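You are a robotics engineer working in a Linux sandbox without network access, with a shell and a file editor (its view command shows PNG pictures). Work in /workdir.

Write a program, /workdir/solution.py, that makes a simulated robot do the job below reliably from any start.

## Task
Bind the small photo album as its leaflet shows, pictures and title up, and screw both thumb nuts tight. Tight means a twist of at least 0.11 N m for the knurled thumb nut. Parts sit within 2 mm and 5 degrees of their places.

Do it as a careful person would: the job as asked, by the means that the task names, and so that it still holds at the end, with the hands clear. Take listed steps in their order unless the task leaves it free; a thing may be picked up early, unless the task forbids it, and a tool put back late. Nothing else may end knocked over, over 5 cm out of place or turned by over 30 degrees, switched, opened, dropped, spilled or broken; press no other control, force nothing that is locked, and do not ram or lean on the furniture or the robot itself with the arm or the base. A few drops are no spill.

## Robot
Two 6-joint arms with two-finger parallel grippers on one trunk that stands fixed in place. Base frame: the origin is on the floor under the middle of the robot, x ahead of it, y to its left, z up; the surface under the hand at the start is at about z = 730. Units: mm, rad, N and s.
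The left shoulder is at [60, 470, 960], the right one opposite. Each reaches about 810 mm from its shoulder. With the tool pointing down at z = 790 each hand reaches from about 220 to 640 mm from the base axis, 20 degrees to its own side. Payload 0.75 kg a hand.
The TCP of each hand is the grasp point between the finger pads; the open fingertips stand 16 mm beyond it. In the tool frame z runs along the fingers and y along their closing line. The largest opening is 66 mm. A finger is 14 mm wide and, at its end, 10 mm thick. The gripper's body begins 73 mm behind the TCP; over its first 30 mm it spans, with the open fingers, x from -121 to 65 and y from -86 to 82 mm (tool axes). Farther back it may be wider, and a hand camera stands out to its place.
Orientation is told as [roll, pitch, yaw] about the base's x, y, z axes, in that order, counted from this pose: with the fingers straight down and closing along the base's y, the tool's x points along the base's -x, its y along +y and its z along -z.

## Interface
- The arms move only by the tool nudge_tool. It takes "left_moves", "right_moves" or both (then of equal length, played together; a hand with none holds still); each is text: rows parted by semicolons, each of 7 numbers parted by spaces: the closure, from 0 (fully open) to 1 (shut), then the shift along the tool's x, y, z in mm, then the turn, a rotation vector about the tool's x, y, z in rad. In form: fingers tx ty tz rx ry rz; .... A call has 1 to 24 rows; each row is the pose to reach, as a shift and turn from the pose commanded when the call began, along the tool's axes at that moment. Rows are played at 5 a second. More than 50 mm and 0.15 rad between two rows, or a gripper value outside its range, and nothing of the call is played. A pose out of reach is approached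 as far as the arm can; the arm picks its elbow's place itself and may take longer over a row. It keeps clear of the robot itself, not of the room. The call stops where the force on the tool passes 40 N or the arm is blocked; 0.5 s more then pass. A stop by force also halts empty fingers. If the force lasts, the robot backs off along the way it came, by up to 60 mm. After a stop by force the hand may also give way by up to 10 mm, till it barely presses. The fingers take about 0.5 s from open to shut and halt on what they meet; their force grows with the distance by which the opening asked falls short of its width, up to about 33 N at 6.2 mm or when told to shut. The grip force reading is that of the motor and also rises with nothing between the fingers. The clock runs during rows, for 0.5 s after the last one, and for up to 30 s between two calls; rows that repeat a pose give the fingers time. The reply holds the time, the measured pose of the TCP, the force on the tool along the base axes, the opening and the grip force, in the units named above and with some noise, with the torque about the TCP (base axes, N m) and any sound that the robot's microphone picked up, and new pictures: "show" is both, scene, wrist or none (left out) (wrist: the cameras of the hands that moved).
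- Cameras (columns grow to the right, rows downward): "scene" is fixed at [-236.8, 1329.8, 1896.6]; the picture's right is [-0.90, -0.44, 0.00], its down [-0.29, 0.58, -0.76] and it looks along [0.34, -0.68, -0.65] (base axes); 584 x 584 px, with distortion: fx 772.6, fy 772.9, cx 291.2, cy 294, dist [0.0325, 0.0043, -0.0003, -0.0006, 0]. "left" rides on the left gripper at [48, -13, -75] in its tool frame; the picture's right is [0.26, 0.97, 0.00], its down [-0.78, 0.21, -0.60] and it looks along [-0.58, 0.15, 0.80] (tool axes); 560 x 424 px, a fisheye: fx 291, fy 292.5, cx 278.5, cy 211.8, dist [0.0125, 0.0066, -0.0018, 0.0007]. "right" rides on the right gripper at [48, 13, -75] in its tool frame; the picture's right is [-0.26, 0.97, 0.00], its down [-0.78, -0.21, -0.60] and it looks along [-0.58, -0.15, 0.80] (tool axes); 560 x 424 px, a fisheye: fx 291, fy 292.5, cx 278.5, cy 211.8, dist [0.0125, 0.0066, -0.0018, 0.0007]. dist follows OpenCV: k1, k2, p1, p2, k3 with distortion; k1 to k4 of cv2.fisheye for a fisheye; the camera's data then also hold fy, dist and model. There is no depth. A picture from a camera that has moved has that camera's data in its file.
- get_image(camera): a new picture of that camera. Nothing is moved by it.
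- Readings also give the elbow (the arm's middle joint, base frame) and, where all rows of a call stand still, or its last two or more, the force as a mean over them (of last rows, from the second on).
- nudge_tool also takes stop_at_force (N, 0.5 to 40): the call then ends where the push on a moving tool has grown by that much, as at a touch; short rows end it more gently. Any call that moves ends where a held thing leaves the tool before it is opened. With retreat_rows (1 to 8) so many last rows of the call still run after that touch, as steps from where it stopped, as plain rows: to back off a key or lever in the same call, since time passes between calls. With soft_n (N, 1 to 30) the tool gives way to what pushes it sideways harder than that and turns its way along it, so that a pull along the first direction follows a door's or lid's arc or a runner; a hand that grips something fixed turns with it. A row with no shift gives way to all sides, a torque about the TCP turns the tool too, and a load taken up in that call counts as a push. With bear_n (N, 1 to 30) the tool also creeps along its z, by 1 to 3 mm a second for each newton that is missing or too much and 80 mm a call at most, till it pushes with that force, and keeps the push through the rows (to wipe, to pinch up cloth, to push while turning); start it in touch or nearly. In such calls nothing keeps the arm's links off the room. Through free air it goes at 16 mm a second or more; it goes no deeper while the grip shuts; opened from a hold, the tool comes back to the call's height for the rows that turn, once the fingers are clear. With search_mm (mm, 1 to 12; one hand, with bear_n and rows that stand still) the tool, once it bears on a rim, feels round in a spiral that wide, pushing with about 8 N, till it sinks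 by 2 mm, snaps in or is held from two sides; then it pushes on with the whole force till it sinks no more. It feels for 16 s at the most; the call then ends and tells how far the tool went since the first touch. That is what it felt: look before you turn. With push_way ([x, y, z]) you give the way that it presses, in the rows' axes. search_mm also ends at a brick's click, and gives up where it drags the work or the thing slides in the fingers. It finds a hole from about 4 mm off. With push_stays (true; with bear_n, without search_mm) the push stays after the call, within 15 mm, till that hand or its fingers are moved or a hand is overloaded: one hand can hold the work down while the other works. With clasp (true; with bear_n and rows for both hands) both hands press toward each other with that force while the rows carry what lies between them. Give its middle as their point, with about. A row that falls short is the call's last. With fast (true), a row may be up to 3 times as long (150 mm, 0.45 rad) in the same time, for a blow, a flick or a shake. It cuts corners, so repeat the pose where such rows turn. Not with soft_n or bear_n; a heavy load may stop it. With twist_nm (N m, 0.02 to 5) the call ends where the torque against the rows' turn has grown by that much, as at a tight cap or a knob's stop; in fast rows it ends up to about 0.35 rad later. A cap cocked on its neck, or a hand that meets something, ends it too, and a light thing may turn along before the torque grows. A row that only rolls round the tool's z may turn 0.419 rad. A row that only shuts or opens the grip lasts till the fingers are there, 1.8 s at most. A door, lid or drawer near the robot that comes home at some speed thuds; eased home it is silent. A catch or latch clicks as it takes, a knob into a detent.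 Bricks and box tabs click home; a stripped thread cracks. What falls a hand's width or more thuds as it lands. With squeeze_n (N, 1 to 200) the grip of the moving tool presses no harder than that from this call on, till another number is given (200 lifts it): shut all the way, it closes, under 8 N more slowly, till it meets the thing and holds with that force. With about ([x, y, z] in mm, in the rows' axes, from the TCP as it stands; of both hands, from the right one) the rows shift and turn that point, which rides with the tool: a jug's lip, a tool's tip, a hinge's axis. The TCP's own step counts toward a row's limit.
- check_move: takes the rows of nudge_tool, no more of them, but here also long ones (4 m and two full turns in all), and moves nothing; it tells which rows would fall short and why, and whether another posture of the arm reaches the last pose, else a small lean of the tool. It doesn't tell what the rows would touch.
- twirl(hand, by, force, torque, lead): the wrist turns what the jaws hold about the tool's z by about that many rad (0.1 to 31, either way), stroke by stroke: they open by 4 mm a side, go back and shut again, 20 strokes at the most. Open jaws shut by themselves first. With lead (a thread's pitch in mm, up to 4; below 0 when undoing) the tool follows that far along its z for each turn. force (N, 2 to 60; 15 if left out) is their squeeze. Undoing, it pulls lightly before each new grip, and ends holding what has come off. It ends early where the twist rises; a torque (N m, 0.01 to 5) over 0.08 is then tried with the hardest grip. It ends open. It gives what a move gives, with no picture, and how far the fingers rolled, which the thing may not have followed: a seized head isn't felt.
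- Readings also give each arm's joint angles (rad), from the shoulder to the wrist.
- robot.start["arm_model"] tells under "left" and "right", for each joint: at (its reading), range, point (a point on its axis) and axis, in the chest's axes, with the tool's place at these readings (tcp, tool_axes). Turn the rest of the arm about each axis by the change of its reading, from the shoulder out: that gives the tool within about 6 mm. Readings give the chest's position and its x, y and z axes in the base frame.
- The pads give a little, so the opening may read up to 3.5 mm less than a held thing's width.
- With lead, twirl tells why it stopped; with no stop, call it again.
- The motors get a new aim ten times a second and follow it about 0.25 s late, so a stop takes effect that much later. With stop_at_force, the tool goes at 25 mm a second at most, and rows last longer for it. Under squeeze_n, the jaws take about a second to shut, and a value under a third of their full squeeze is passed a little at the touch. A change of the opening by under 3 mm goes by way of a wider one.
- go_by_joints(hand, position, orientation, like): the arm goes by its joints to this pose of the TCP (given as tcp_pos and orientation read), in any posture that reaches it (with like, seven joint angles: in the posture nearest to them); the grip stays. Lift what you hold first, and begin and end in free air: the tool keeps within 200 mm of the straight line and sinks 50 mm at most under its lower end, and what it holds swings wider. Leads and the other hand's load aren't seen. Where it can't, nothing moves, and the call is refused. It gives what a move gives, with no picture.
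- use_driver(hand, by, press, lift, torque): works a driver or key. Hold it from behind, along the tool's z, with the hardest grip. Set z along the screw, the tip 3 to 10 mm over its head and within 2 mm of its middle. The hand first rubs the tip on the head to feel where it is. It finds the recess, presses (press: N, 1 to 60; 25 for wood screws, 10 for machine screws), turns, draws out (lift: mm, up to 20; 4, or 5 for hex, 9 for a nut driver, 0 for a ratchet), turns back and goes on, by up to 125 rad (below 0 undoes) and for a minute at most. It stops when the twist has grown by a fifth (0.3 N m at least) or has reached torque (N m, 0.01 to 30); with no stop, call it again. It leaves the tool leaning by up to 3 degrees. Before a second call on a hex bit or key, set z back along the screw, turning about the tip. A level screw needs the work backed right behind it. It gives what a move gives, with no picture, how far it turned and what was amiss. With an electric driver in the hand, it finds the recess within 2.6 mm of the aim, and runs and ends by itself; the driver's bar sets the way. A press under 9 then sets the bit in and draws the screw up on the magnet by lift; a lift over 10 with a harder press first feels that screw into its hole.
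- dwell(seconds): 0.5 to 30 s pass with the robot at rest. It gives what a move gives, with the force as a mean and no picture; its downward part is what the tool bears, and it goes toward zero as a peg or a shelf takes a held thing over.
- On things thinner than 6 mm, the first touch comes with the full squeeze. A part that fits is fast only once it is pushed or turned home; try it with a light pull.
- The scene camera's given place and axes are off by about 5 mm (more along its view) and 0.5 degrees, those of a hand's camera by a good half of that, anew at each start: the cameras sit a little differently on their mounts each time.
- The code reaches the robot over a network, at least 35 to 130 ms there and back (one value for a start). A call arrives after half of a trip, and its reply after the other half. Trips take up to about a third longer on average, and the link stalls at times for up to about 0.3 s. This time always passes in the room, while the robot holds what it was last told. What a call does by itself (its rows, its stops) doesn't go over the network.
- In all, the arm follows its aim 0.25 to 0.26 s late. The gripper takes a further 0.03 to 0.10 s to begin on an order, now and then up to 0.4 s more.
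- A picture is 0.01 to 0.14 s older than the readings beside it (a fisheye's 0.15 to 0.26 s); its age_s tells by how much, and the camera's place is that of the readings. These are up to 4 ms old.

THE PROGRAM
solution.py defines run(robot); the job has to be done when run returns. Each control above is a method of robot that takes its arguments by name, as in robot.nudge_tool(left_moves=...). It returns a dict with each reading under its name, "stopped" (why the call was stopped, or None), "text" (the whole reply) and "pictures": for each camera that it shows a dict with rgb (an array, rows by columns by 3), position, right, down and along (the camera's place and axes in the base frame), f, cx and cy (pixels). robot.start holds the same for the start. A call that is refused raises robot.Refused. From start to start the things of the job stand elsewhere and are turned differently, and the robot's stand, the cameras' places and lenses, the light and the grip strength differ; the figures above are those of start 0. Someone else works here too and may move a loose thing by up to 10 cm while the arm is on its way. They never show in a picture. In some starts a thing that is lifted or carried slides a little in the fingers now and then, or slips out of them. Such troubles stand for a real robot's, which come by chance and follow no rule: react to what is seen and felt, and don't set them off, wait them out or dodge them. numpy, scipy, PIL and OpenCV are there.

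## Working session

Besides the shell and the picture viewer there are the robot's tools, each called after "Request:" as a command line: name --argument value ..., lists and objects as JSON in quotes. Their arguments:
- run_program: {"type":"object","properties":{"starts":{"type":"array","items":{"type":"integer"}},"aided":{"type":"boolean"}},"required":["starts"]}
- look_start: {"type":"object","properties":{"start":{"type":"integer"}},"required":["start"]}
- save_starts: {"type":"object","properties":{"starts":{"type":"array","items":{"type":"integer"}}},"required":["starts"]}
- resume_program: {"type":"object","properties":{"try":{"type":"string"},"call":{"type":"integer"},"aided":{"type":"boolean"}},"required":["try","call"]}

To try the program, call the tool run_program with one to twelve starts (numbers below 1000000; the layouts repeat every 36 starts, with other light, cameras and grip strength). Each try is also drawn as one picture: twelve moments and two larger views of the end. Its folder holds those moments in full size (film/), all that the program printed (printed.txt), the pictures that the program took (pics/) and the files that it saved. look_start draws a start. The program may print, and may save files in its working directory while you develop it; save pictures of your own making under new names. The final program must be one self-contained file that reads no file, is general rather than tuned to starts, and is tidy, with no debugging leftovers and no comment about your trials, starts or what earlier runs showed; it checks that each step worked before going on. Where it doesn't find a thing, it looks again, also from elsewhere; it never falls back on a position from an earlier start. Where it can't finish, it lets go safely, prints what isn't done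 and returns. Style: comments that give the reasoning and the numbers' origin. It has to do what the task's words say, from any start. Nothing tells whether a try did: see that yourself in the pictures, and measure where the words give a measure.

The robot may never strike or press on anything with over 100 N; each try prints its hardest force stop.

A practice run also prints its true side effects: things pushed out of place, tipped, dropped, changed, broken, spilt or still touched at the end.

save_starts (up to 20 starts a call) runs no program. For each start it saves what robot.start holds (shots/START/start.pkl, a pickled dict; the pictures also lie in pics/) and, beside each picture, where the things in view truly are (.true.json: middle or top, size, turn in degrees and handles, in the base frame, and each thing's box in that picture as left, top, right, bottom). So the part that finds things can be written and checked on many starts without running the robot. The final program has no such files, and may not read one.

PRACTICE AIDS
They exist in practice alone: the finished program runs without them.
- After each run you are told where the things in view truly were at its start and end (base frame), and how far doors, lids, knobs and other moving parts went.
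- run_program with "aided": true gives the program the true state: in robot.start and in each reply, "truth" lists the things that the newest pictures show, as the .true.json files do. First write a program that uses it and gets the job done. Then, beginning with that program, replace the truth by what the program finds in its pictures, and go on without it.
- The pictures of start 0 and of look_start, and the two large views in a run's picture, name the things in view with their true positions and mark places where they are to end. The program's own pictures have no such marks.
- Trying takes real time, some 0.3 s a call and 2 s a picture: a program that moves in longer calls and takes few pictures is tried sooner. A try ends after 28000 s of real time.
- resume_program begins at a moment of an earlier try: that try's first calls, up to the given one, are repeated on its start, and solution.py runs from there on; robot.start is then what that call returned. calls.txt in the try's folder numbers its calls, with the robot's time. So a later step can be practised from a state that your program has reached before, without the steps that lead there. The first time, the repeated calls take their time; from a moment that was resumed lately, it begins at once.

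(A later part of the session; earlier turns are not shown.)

View /tmp/b.png

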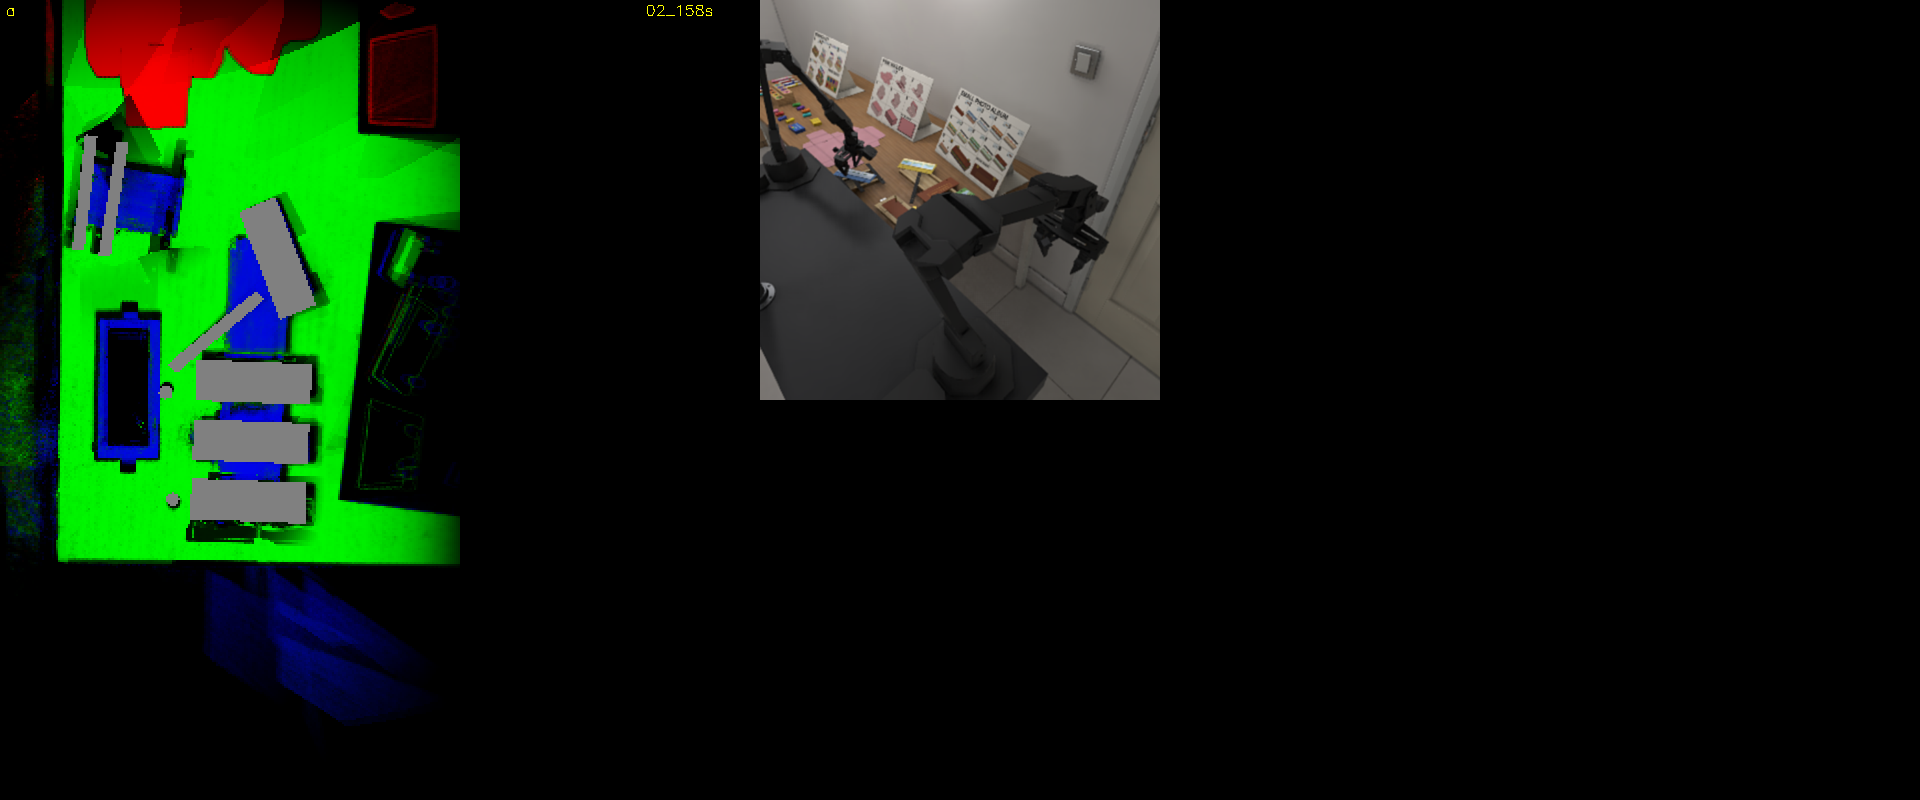

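View /tmp/a.png

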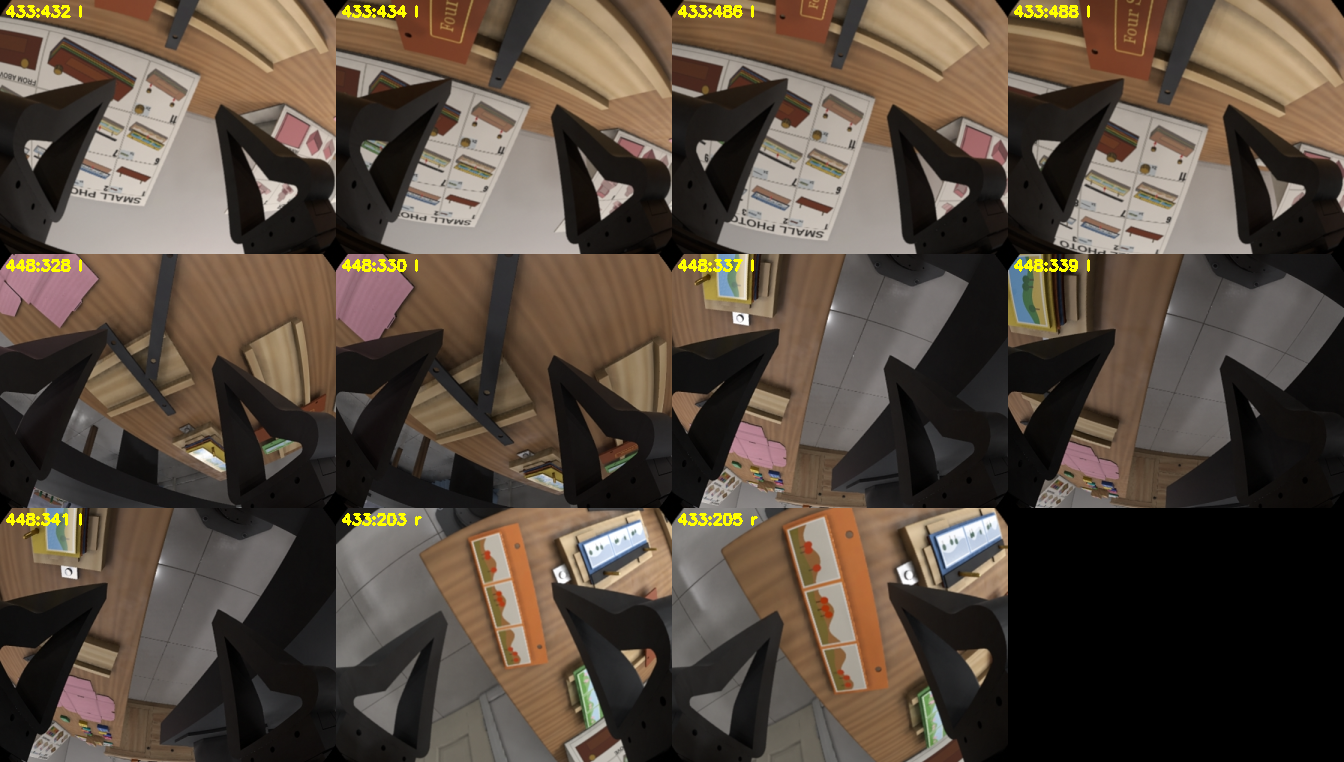

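```bash
cd /workdir && wc -l src/*.py && cat src/k_job.py
```

```text
    96 src/a_geometry.py
   123 src/b_kinematics.py
   189 src/c_camera.py
   147 src/d_shapes.py
   237 src/e_fitting.py
    67 src/f_calibration.py
   280 src/g_arm.py
   383 src/h_scene.py
   434 src/i_planning.py
   103 src/j_survey.py
   234 src/jj_parting.py
   554 src/k_job.py
   177 src/y_dbg.py
  3024 total
# ------------------------------------------------------------------------------------- the job

# Where to aim, relative to the posts, when a part has met their tips instead of going on.
RETRIES = [(0, 0), (0, 0), (0, 1.6), (0, -1.6), (1.6, 0), (-1.6, 0)]
EMPTY = 0.6         # an opening; the thinnest part, a page's board, holds the fingers wider apart
STROKE = 2.85       # the last joint tightens from this reading to its negative; its range is 3.14
# N m: a little over the 0.11 that is asked for. The arm stops late and so twists on until the pads
# slip on the nut's rim, which they do from about 0.14 N m with a weak grip.
TWIST = 0.125
JUST_PLACED = spread(2, 2, 3, 0.04, 0.04, 0.02)     # how far from its seat a leaf is sought

MOST_STEPS, MOST_SETBACKS, MOST_SEARCHES = 100, 18, 3   # the job itself takes about 30 steps


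class Job(Hands):
    """Does one step after another, each chosen by what the pictures show at that time."""

    def __init__(self, robot):
        super().__init__(robot)
        self.scene, self.failures, self.searches, self.hesitations = None, [], 0, 0
        self.part, self.hold = None, None       # what is in the hand, and how
        self.waiting = None     # the same for the left hand, while both hold something
        self.low_edge = 1       # which of its long edges, by its own y, was nearer the fingertips

    @property
    def done(self):
        return self.scene is not None and sum(self.scene.nutted.values()) == 2

    def step(self):
        if self.scene is None:
            self.scene = self.survey()
            tell(self.scene, self.arms)  # dbg
        for x, tight in self.scene.nutted.items():
            if not tight:
                return self.screw(x)
        for part in self.scene.parts:
            if self.scene.is_threaded(part.shape, part.pose):
                return self.accept(part)
        plan = choose(self.scene, self.arms, self.failures)
        if plan is None:
            self.searches += 1
            say('search for', self.scene.next_shape.name)  # dbg
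            self.search(self.scene, self.searches)
            tell(self.scene)  # dbg
            return
        aimed, plan = plan.tool, self.approach(plan)
        # The view from each of two grasps can make the other look better, again and again.
        self.hesitations = 0 if plan else self.hesitations + 1
        if self.hesitations > 2:
            self.failures.append(aimed)
        if isinstance(plan, Pull):
            self.pull(plan)
        elif plan:
            where = plan.stuck and jammed(inverse(plan.part.pose) @ plan.stuck.pose)
            self.take(plan)
            if plan.stuck:
                (self.unwedge if plan.part.shape.is_page else self.shift_page)(plan.stuck, where)
            elif not (plan.wanted and self.seat() or plan.part.shape.is_blank and self.turn_over()):
                self.lay_down()

    def approach(self, plan):
        """Looks at a part from close by. Returns the plan as it then stands, if it still holds."""
        self.use(plan.arm)
        say('PLAN', describe(plan))  # dbg
        self.arm.grip(FULL_OPENING)
        far, near = plan.stations(self.scene)
        self.failures.append(plan.tool)     # until the hand has got there
        self.arm.travel(far)
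        views = [self.arm.look()]
        self.arm.glide(near)
        self.failures.pop()
        views.append(self.arm.look())
        self.scene.update(views)
        if not plan.part.seen:      # it may have been moved between the two pictures
            say('  unseen')  # dbg
            self.arm.glide(far)
            self.scene.update([views[1], self.arm.look()])
            self.arm.glide(near)
        if self.scene.next_shape is NUT and plan.part.pose[2, 3] > JIG_TOP + 20:
            self.check_album(views)
        anew = choose(self.scene, self.arms, self.failures, plan)
        say('  anew', describe(anew))  # dbg
        if anew is None or anew.arm is not plan.arm or anew.part is not plan.part:
            return None
        step = step_between(plan.tool, anew.tool)
        if np.linalg.norm(step[:3]) > 35 or np.linalg.norm(step[3:]) > 0.4:
            return None
        return anew

    def check_album(self, views):
        """A nut that is as high as the cover is loose only if the album still lies in its jig."""
        seat = raised(self.scene.jig, self.scene.stack_height - COVER)
        fit = confirmed(FRONT_COVER, views, seat, JUST_PLACED)
        if fit is None or np.linalg.norm((fit.pose - seat)[:2, 3]) > 4:
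            raise Setback("the album has left its jig")

    def take(self, plan):
        arm, part, shape = self.arm, plan.part, plan.part.shape
        self.failures.append(plan.tool)     # until the part is in the air
        arm.grip(opening_for(shape))
        arm.glide(backed(plan.tool, 28), 10)
        arm.glide(backed(plan.tool, 14), 6)
        arm.trim(backed(plan.tool, 14), [(0, 0, FINGERTIP)], 0.9)
        # Fingers that can't reach the full depth are pressed lightly on what is beneath them.
        arm.sink(arm.tool[2, 3] - plan.tool[2, 3] + min(plan.lift, 3.0), 4)
        say('  down', sb(plan.tool, arm.tool))  # dbg
        arm.relax()
        try:
            arm.grip(0)
        except Stopped:     # the fingers have scraped along what is beneath them
            arm.take_aim()
            arm.grip(0)
        say('  closed', arm.opening, sb(plan.tool, arm.tool))  # dbg
        if not EMPTY < arm.opening < shape.width + 3:
            self.scene.parts.remove(part)       # if it is there, the next pictures will show it
            raise Setback(f"the fingers missed the {shape.name}")
        self.part, self.hold = part, centred(shape, inverse(arm.tool) @ part.pose, arm.opening)
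        self.low_edge = np.sign(part.pose[:3, 1] @ arm.tool[:3, 2])
        # A part that reaches under the edge of the robot's stand is drawn out as it rises.
        below, under = arm.tool, STAND_FRONT + 5 - carry(part.pose, shape.top())[:, 0].min()
        if under > 0:
            arm.glide(backed(below, 20), 8)
        arm.glide(pose((max(under, 0), 0, 0)) @ backed(below, 45), 8)
        view = self.measure_hold()
        self.failures.pop()
        for other, rise in self.scene.rises(part, arm.tool @ self.hold, view).items():
            if other is plan.stuck and rise < 0:
                plan.stuck = None
            elif other is not plan.stuck and rise > 0:
                arm.glide(backed(below, 12), 8)
                arm.glide(below, 4, free=False)
                self.let_go(arm.tool @ self.hold).riders.append(other)
                raise Setback(f"the {other.shape.name} comes up with the {shape.name}")
        part.riders.clear()
        self.scene.ground.free[self.scene.ground.cells(carry(part.pose, shape.top(2, 6)))] = 1

    def may_hold(self, shape):
        """Whether the opening suits a part; a page may be held by its photos, 36 mm wide."""
        least = 30 if shape.is_page else shape.width - 5
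        return least < self.arm.opening < shape.width + 3

    def measure_hold(self):
        """Measures how the part sits in the fingers, where it may slide; returns the picture."""
        arm, shape = self.arm, self.part.shape
        view = arm.look()
        if not self.may_hold(shape):
            raise Setback(f"the {shape.name} has slipped")
        roll = 0.005 if shape is SPACER_STRIP else 0.06     # a spacer is too narrow to show it
        doubts = [spread(3, 1, 2, roll, 0.06, 0.015), spread(10, 2, 6, 2.5 * roll, 0.25, 0.03)]
        if shape is NUT:
            doubts = [spread(2, 0.5, 1, 0.01, 0.01, 0.01), spread(4, 0.5, 3, 0.01, 0.01, 0.01)]
        for doubt in doubts:
            fit = Fit(shape, [view], arm.tool @ self.hold, doubt)
            say('  hold', sb(self.hold, inverse(arm.tool) @ fit.pose), 'n%d %.2f' % (fit.support, fit.share), arm.opening)  # dbg
            if believable(fit) and fit.share > 0.5:
                break
        if believable(fit):
            self.hold = inverse(arm.tool) @ fit.pose
        elif shape is not NUT:      # the fingers hide most of a nut
            raise Setback(f"the {shape.name} isn't to be seen in the fingers")
        return view

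    def let_go(self, place):
        """Opens the fingers and draws back; the part is taken to lie at this pose."""
        arm, part = self.arm, self.part
        arm.relax()
        arm.grip(opening_for(part.shape))
        self.part = None
        part.put_at(place)
        arm.glide(backed(arm.tool, 50), 8)
        arm.grip(FULL_OPENING)
        return part

    def seat(self):
        """Puts the held part in its place. Returns False if it can't be done with this hold."""
        plan = plan_seating(self.scene, self.arm, self.part, self.hold)
        if plan is None:
            return False
        return (self.set_on_post if self.part.shape is NUT else self.thread)(plan[0])

    def holding(self, place, height, aside=(0, 0)):
        """The tool's pose that has the held part at a height over a place."""
        return pose((*aside, height)) @ place @ inverse(self.hold)

    def heights(self):
        """How far each hole of the held part is above its seat."""
        return self.scene.offsets(self.part.shape, self.arm.tool @ self.hold)[1]

    def thread(self, seat):
        """Lowers a leaf over both posts. It is on once it has sunk well below their tips."""
        arm, shape, tips = self.arm, self.part.shape, POST_TOP - self.scene.stack_height
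        arm.travel(self.holding(seat, tips + 35))
        self.measure_hold()
        for aside in RETRIES:
            plan = plan_seating(self.scene, arm, self.part, self.hold, [seat])
            if plan is None:
                return False
            arm.glide(self.holding(seat, tips + 15, aside), 7)
            arm.glide(self.holding(seat, tips + 5, aside), 4)
            self.measure_hold()
            arm.trim(self.holding(seat, tips + 5, aside), carry(self.hold, shape.holes), 0.6)
            say('  over', sb(raised(seat, tips), arm.tool @ self.hold))  # dbg
            depth = np.clip(tips - plan[1], 7, 10)
            arm.sink(self.heights().mean() - tips + depth, 3)
            self.measure_hold()
            say('  in', sb(raised(seat, tips), arm.tool @ self.hold), self.heights() - tips, 'lift %.1f' % plan[1])  # dbg
            if self.heights().max() < tips - depth / 2:
                if self.heights().mean() > plan[1] + 2:
                    arm.glide(self.holding(seat, plan[1]), 4, free=False)
                self.inspect(self.let_go(seat))
                return True
            arm.glide(raised(arm.tool, 25), 6, free=False)
        raise Setback(f"the {shape.name} doesn't go onto the posts")

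    def set_on_post(self, seat):
        """Lowers a nut onto its post, where it holds so that lifting it would lift the album.

        It sinks by only 3.5 mm, and a picture doesn't tell its height that well. So it is first
        touched down on the front cover, 35 mm from the post.
        """
        arm, scene = self.arm, self.scene
        beside = seat.copy()
        beside[:3, 3] = carry(scene.jig, (0.45 * scene.free_post, 10, scene.stack_height))
        arm.travel(self.holding(beside, 30))
        for aside in RETRIES:
            self.measure_hold()
            arm.glide(self.holding(beside, 20), 8)
            arm.glide(self.holding(beside, 3), 4)
            if not arm.touch_down(5):
                raise Setback("the nut doesn't meet the front cover")
            # The picture is sure only across its line of sight.
            nut = arm.tool @ self.hold
            sight = nut[:3, 3] - arm.kinematics.camera_pose(arm.joints)[:3, 3]
            say('  gauge %.1f' % (nut[2, 3] - beside[2, 3]))  # dbg
            self.hold = inverse(arm.tool) @ pose(sight * (beside - nut)[2, 3] / sight[2]) @ nut
            arm.glide(self.holding(beside, 28), 8)
            arm.glide(self.holding(seat, NUT_SINKS + 18, aside), 8)
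            arm.glide(self.holding(seat, NUT_SINKS + 5, aside), 4)
            if arm.trim(self.holding(seat, NUT_SINKS + 5, aside), [self.hold[:3, 3]], 0.5) > 2:
                arm.glide(raised(arm.tool, 15), 6)
                continue
            say('  over', sb(seat, arm.tool @ self.hold))  # dbg
            arm.sink(self.heights()[0], 3)
            arm.touch_down(3)
            say('  in', sb(seat, arm.tool @ self.hold))  # dbg
            miss, height = scene.offsets(NUT, arm.tool @ self.hold)
            if miss[0] < 4 and height[0] < 0.6 * NUT_SINKS:
                self.let_go(seat)
                return True
            arm.glide(raised(arm.tool, 20), 6, free=False)
        raise Setback("the nut doesn't go onto its post")

    def inspect(self, part):
        """Measures where a part that was just let go has come to lie."""
        views = [self.arm.look()]
        self.arm.glide(backed(self.arm.tool, 40))
        views.append(self.arm.look())
        fit = confirmed(part.shape, views, part.pose, JUST_PLACED)
        say('  PLACED', part.shape.name, fit and (sb(part.pose, fit.pose), round(fit.support), round(fit.share, 2)))  # dbg
        if fit:
            part.take_over(fit)
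        else:
            self.scene.parts.remove(part)
            self.look_at(self.scene, part.middle)

    def accept(self, part):
        """Takes a part that is on the posts into the album."""
        scene = self.scene
        if part.shape is NUT:
            scene.nutted[scene.free_post] = False
        else:
            if scene.offsets(part.shape, part.pose)[1].max() > 2.5:
                self.press_down(part)
            scene.stacked.append(part.shape)
        scene.parts.remove(part)
        self.failures.clear()
        self.searches = 0
        say('DONE', part.shape.name)  # dbg

    def upright_over(self, spot):
        """Takes the arm that best reaches a spot, and returns its tool's pose, fingertips there."""
        places = [tool_pose(*spot + (0, 0, FINGERTIP), yaw) for yaw in np.arange(8) * np.pi / 4]
        options = [(reach_costs(arm, place[None])[0] + 0.1 * (arm is not self.arm), arm, place)
                   for arm, place in itertools.product(self.arms, places)
                   if arm.reaches(place, raised(place, 60))]
        if not options:
            raise Setback("no hand reaches the posts")
        _, arm, place = min(options, key=lambda option: option[0])
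        self.use(arm)
        return place

    def press_down(self, part):
        """Pushes a leaf that hangs on the posts down, beside the hole that is higher."""
        say('  press down', self.scene.offsets(part.shape, part.pose))  # dbg
        higher = max(part.shape.holes, key=lambda hole: carry(part.pose, hole)[2])
        spot = carry(part.pose, higher * (0.6, 1, 1))
        place = self.upright_over(np.r_[spot[:2], JIG_TOP + self.scene.stack_height])
        self.arm.grip(0)
        self.arm.travel(raised(place, 45))
        self.arm.glide(raised(place, -2), 4, free=False)
        self.arm.glide(raised(place, 45), 10)

    def lay_down(self):
        """Lays the held part where it is out of the way and easy to take again."""
        arm, part = self.arm, self.part
        grasp, falls = inverse(self.hold), None
        if part.shape is NUT:       # as nearly upright as the hand can set it down
            tilt = np.clip(tilt_of(grasp), TILTS[0], TILTS[-1])
            if abs(tilt_of(grasp) - tilt) > 0.48:       # its foot is too narrow for more
                falls = np.pi * (tilt > 0)
            grasp = (tool_pose(0, 0, NUT_HEAD + 1.5, 0, tilt)
                     @ pose(-carry(self.hold, (0, 0, NUT_HEAD))))
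        elif arm.opening < part.shape.height + 1:   # on its edge; leaning, it falls back as it lay
            side = self.low_edge
            grasp = (pose((0, side * part.shape.width / 2, 2), (side * 0.35, 0, 0))
                     @ inverse(centred(SPACER_STRIP, self.hold, 0)))
        place = plan_parking(self.scene, self.arms, arm, part, grasp, falls=falls)
        say('  lay down', place is not None and show(place))  # dbg
        if place is None:
            place, grasp = part.pose, inverse(self.hold)
        arm.travel(backed(place @ grasp, 45))
        if part.shape is not NUT:
            with contextlib.suppress(Setback):      # if it can't be seen, it is laid down blindly
                self.measure_hold()
                grasp = inverse(self.hold)
        arm.glide(backed(place @ grasp, 14), 10)
        arm.glide(place @ grasp, 5, free=False)
        self.let_go(place).laid = True

    def turn_over(self):
        """Tips the held leaf onto its other side. Returns False if this hold doesn't allow it."""
        plan = plan_turning(self.scene, self.arm, self.part, inverse(self.hold))
        say('  turn over', plan and (show(plan[0]), plan[1], self.arm.joints_for(plan[0])))  # dbg
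        if plan is None:
            return False
        tool, spot = plan
        self.arm.travel(raised(tool, 120))
        self.arm.glide(raised(tool, 15))
        self.arm.glide(raised(tool, -2), 5, free=False)
        self.scene.parts.remove(self.let_go(pose(spot)))
        self.look_at(self.scene, spot)
        tell(self.scene)  # dbg
        return True

    def shift_page(self, page, where):
        """Lays down the page that hangs on the held spacer, with room for the fingers beside it.

        `where` is the page's pose in the spacer's axes.
        """
        arm, spacer = self.arm, inverse(where)
        place = plan_parking(self.scene, self.arms, arm, page, inverse(self.hold @ where), spacer)
        say('  shift page', place is not None and show(place))  # dbg
        place = page.pose if place is None else place
        arm.travel(self.holding(place @ spacer, 45))
        self.measure_hold()
        arm.glide(self.holding(place @ spacer, 14), 10)
        arm.glide(self.holding(place @ spacer, 0), 5, free=False)
        self.let_go(place @ spacer)
        page.put_at(place)
        page.laid = True
        self.look_at(self.scene, page.middle)
        tell(self.scene)  # dbg

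    def unwedge(self, spacer, wedge):
        """Works a spacer out of the held page with the other hand, and lays both down."""
        holder, (left, right), shunned = self.arm, self.arms, []
        helper = right if holder is left else left
        holder.glide(raised(holder.tool, 940 - holder.tool[2, 3]))
        while True:
            draw = Draw(wedge, inverse(self.hold), shunned)
            place = None
            if draw.cost < np.inf:
                place = plan_parting(self.scene, holder, helper, self.hold, draw)
            if place is None or len(shunned) > 2:
                raise Setback("a spacer stays stuck in a page")
            say('  parting', show(place), show(wedge), 'way', draw.way, draw.length, 'H', draw.holding[:2, 3], 'B', draw.helping[:2, 3])  # dbg
            holder.travel(place @ inverse(self.hold))
            with contextlib.suppress(Setback):      # an upright page may be too dark to be seen
                self.measure_hold()
            if not self.may_hold(self.part.shape):
                raise Setback(f"the {self.part.shape.name} has slipped")
            parting, apart = Parting(holder, helper, self.hold, draw), False
            try:
                apart = parting.work()
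            finally:
                self.hold, wedge = parting.hold, parting.spacer
                for arm in self.arms:
                    arm.take_aim()
                if apart or not has_hold_of(holder, PAGES[0]):
                    self.draw_apart({holder: (self.part, self.hold),
                                     helper: (spacer, parting.grip)})
                else:
                    helper.grip(SPACER_WIDTH + 23)
                    helper.glide(helper.tool @ pose((0, 0, -70)))
                    helper.park()
            if apart:
                return self.recover()
            shunned.append(draw.way)

    def draw_apart(self, loads):
        """Takes the hands away from each other, and measures how each holds its load by now.

        The left hand is the one to wait, since the table reaches under it where it parks.
        """
        left, right = self.arms
        for arm in self.arms:
            self.arm, (self.part, self.hold) = arm, loads[arm]
            with contextlib.suppress(Setback):
                arm.glide(arm.tool @ pose((0, 0, -70)))
                left.park() if arm is left else right.travel(tool_pose(400, -100, 960, np.pi))
                self.measure_hold()
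            arm.take_aim()
            if arm is left:
                self.waiting = self.part, self.hold

    def pull(self, plan):
        arm = self.arm
        self.failures.append(plan.tool)
        arm.grip(0)
        arm.glide(plan.tool @ pose((0, 0, -40)), 10)
        arm.glide(plan.tool @ pose((0, 0, -12)), 8)
        arm.glide(raised(plan.tool, -1.5), 4, free=False)
        say('  hook', sb(plan.tool, arm.tool))  # dbg
        arm.slide(raised(plan.tool, -1.5), plan.way)
        say('  slid', sb(pose(plan.way) @ plan.tool, arm.tool), arm.last[arm.side + '_wrist_force'])  # dbg
        arm.glide(pose(-0.15 * plan.way) @ raised(arm.tool, 8), 6, free=False)
        arm.rise()
        self.scene.parts.remove(plan.part)
        self.look_at(self.scene, plan.part.middle + plan.way / 2)
        tell(self.scene)  # dbg

    def screw(self, x):
        """Runs a nut down its post, in strokes of the last joint alone, until it resists twice.

        The arm stops a quarter of a second late, and meanwhile the fingers roll off a nut that is
        fast. So the strokes are slow, and slower still once the nut has resisted.
        """
        top = self.upright_over(self.scene.post(x)[:3, 3] - (0, 0, 1))
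        arm, resisted = self.arm, False
        top = top @ pose(rotation=(0, 0, arm.joints_for(top)[5] * arm.kinematics.unscrews - STROKE))
        arm.grip(opening_for(NUT))
        arm.travel(raised(top, 30))
        for stroke in range(16):
            place = raised(top, -0.5 * min(stroke, 6))      # the nut sinks 0.7 mm with a stroke
            miss = (arm.tool - place)[:3, 3]
            if np.linalg.norm(miss) > 4:
                arm.glide(raised(place, 14), 6)
                arm.glide(raised(place, 1), 4)
            elif miss[2] > 1:
                arm.press(miss[2])
            arm.trim(place, [(0, 0, FINGERTIP)], 0.6 if stroke == 0 or resisted else 1.2)
            arm.relax()
            arm.grip(0)
            if not self.may_hold(NUT):
                del self.scene.nutted[x]
                raise Setback("there is no nut on the post")
            before = arm.tool  # dbg
            # A light push makes the thread catch, and keeps the album from rising out of its jig.
            arm.press(3)
            try:
                arm.roll(*((STROKE - 1.5, 0.07) if resisted else (-STROKE, 0.22)), twist_nm=TWIST)
                resisted = False
                say('    ', stroke, 'free', (before - place)[:3, 3], (arm.tool - place)[:3, 3], arm.last[arm.side + '_ft_torque'][2], arm.last[arm.side + '_gripper_force'])  # dbg
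            except Stopped as stop:
                twisted = "torque" in str(stop)
                self.scene.nutted[x], resisted = resisted and twisted, twisted
                say('    ', stroke, 'STOP', (before - place)[:3, 3], (arm.tool - place)[:3, 3], 'at %.2f' % (arm.joints[5] * arm.kinematics.unscrews), arm.last[arm.side + '_gripper_force'])  # dbg
                arm.take_aim()
            arm.relax()
            arm.grip(opening_for(NUT))
            spy(arm, stroke)  # dbg
            if self.scene.nutted[x]:
                arm.glide(raised(arm.tool, 50), 8)
                return
            if np.linalg.norm((arm.tool - place)[:2, 3]) > 3:
                arm.glide(raised(arm.tool, 20), 6)
            arm.roll(STROKE)
        raise Setback("the nut doesn't come tight")

    def get_clear(self):
        """After a setback: draws the hand up and lays down what it still holds."""
        arm, scene = self.arm, self.scene
        arm.take_aim()
        arm.grip(0 if self.part else min(FULL_OPENING, max(arm.opening + 8, opening_for(NUT))))
        if self.part and arm.opening < EMPTY:
            scene.parts.remove(self.part)
            self.part = None
        elif self.part and scene.is_threaded(self.part.shape, arm.tool @ self.hold):
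            self.let_go(arm.tool @ self.hold)
        arm.rise()
        if self.part:
            self.lay_down()
        if self.waiting:
            self.use(self.arms[0])
            (self.part, self.hold), self.waiting = self.waiting, None
            self.get_clear()

    def recover(self):
        """Gets clear and looks at what has become of the spot where the hand was."""
        spot = carry(self.arm.tool, (0, 0, FINGERTIP))
        self.get_clear()
        if self.scene:
            self.look_at(self.scene, spot)
            tell(self.scene)  # dbg

    def work(self):
        """Goes on until the album is bound, or until too many steps have failed."""
        setbacks, shaken = [], False
        for _ in range(MOST_STEPS):
            try:
                if shaken:
                    self.recover()
                shaken = False
                self.step()
            except Exception as setback:    # also a refused call, or a fit that has no solution
                say('SETBACK', setback, '' if isinstance(setback, Setback) else 'CRASH ' + __import__('traceback').format_exc())  # dbg
                setbacks, shaken = setbacks + [setback], True
            if self.done or len(setbacks) > MOST_SETBACKS or self.searches > MOST_SEARCHES:
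                break
            if self.arm.robot.n > CAP: break  # dbg
        print('setbacks', len(setbacks), 'calls', self.arm.robot.n, 'cpu %.0f' % time.process_time())  # dbg
        if setbacks and not self.done:
            print(f"The last setback was that {setbacks[-1]}.")

    def leave(self):
        """Lets go of whatever is still held, takes the hand away and tells what isn't done."""
        for act in (self.get_clear, self.arm.park):
                act()
        stacked, nutted = (self.scene.stacked, self.scene.nutted) if self.scene else ([], {})
        undone = [f"the {shape.name} isn't on the posts" for shape in LEAVES[len(stacked):]]
        undone += ["a thumb nut isn't tight"] * (2 - sum(nutted.values()))
        print("Not done: " + "; ".join(undone) + "." if undone else "The album is bound.")


def centred(shape, hold, opening):
    """A hold as the jaws make it: they turn a part square and push it to their middle."""
    if shape is NUT:
        return pose((0, -carry(hold, (0, 0, NUT_HEAD))[1], 0)) @ hold
    along, across, side = unit(hold[:3, 0] * (1, 0, 1)), hold[:3, 1], np.sign(hold[1, 1])
    across = (0, side, 0) if shape is SPACER_STRIP else unit(across - across @ along * along)
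    # A page that is held by its photos sits off the middle; the pads give by about 1.3 mm.
    aside = side * max(0.0, shape.width - opening - 1.3) / 2 * shape.is_page
    return pose((hold[0, 3], aside, hold[2, 3]),
                np.column_stack([along, across, np.cross(along, across)]))


def run(robot):
    robot = Tap(robot)  # dbg
    job = Job(robot)
    try:
        job.work()
    finally:
        job.leave()
```

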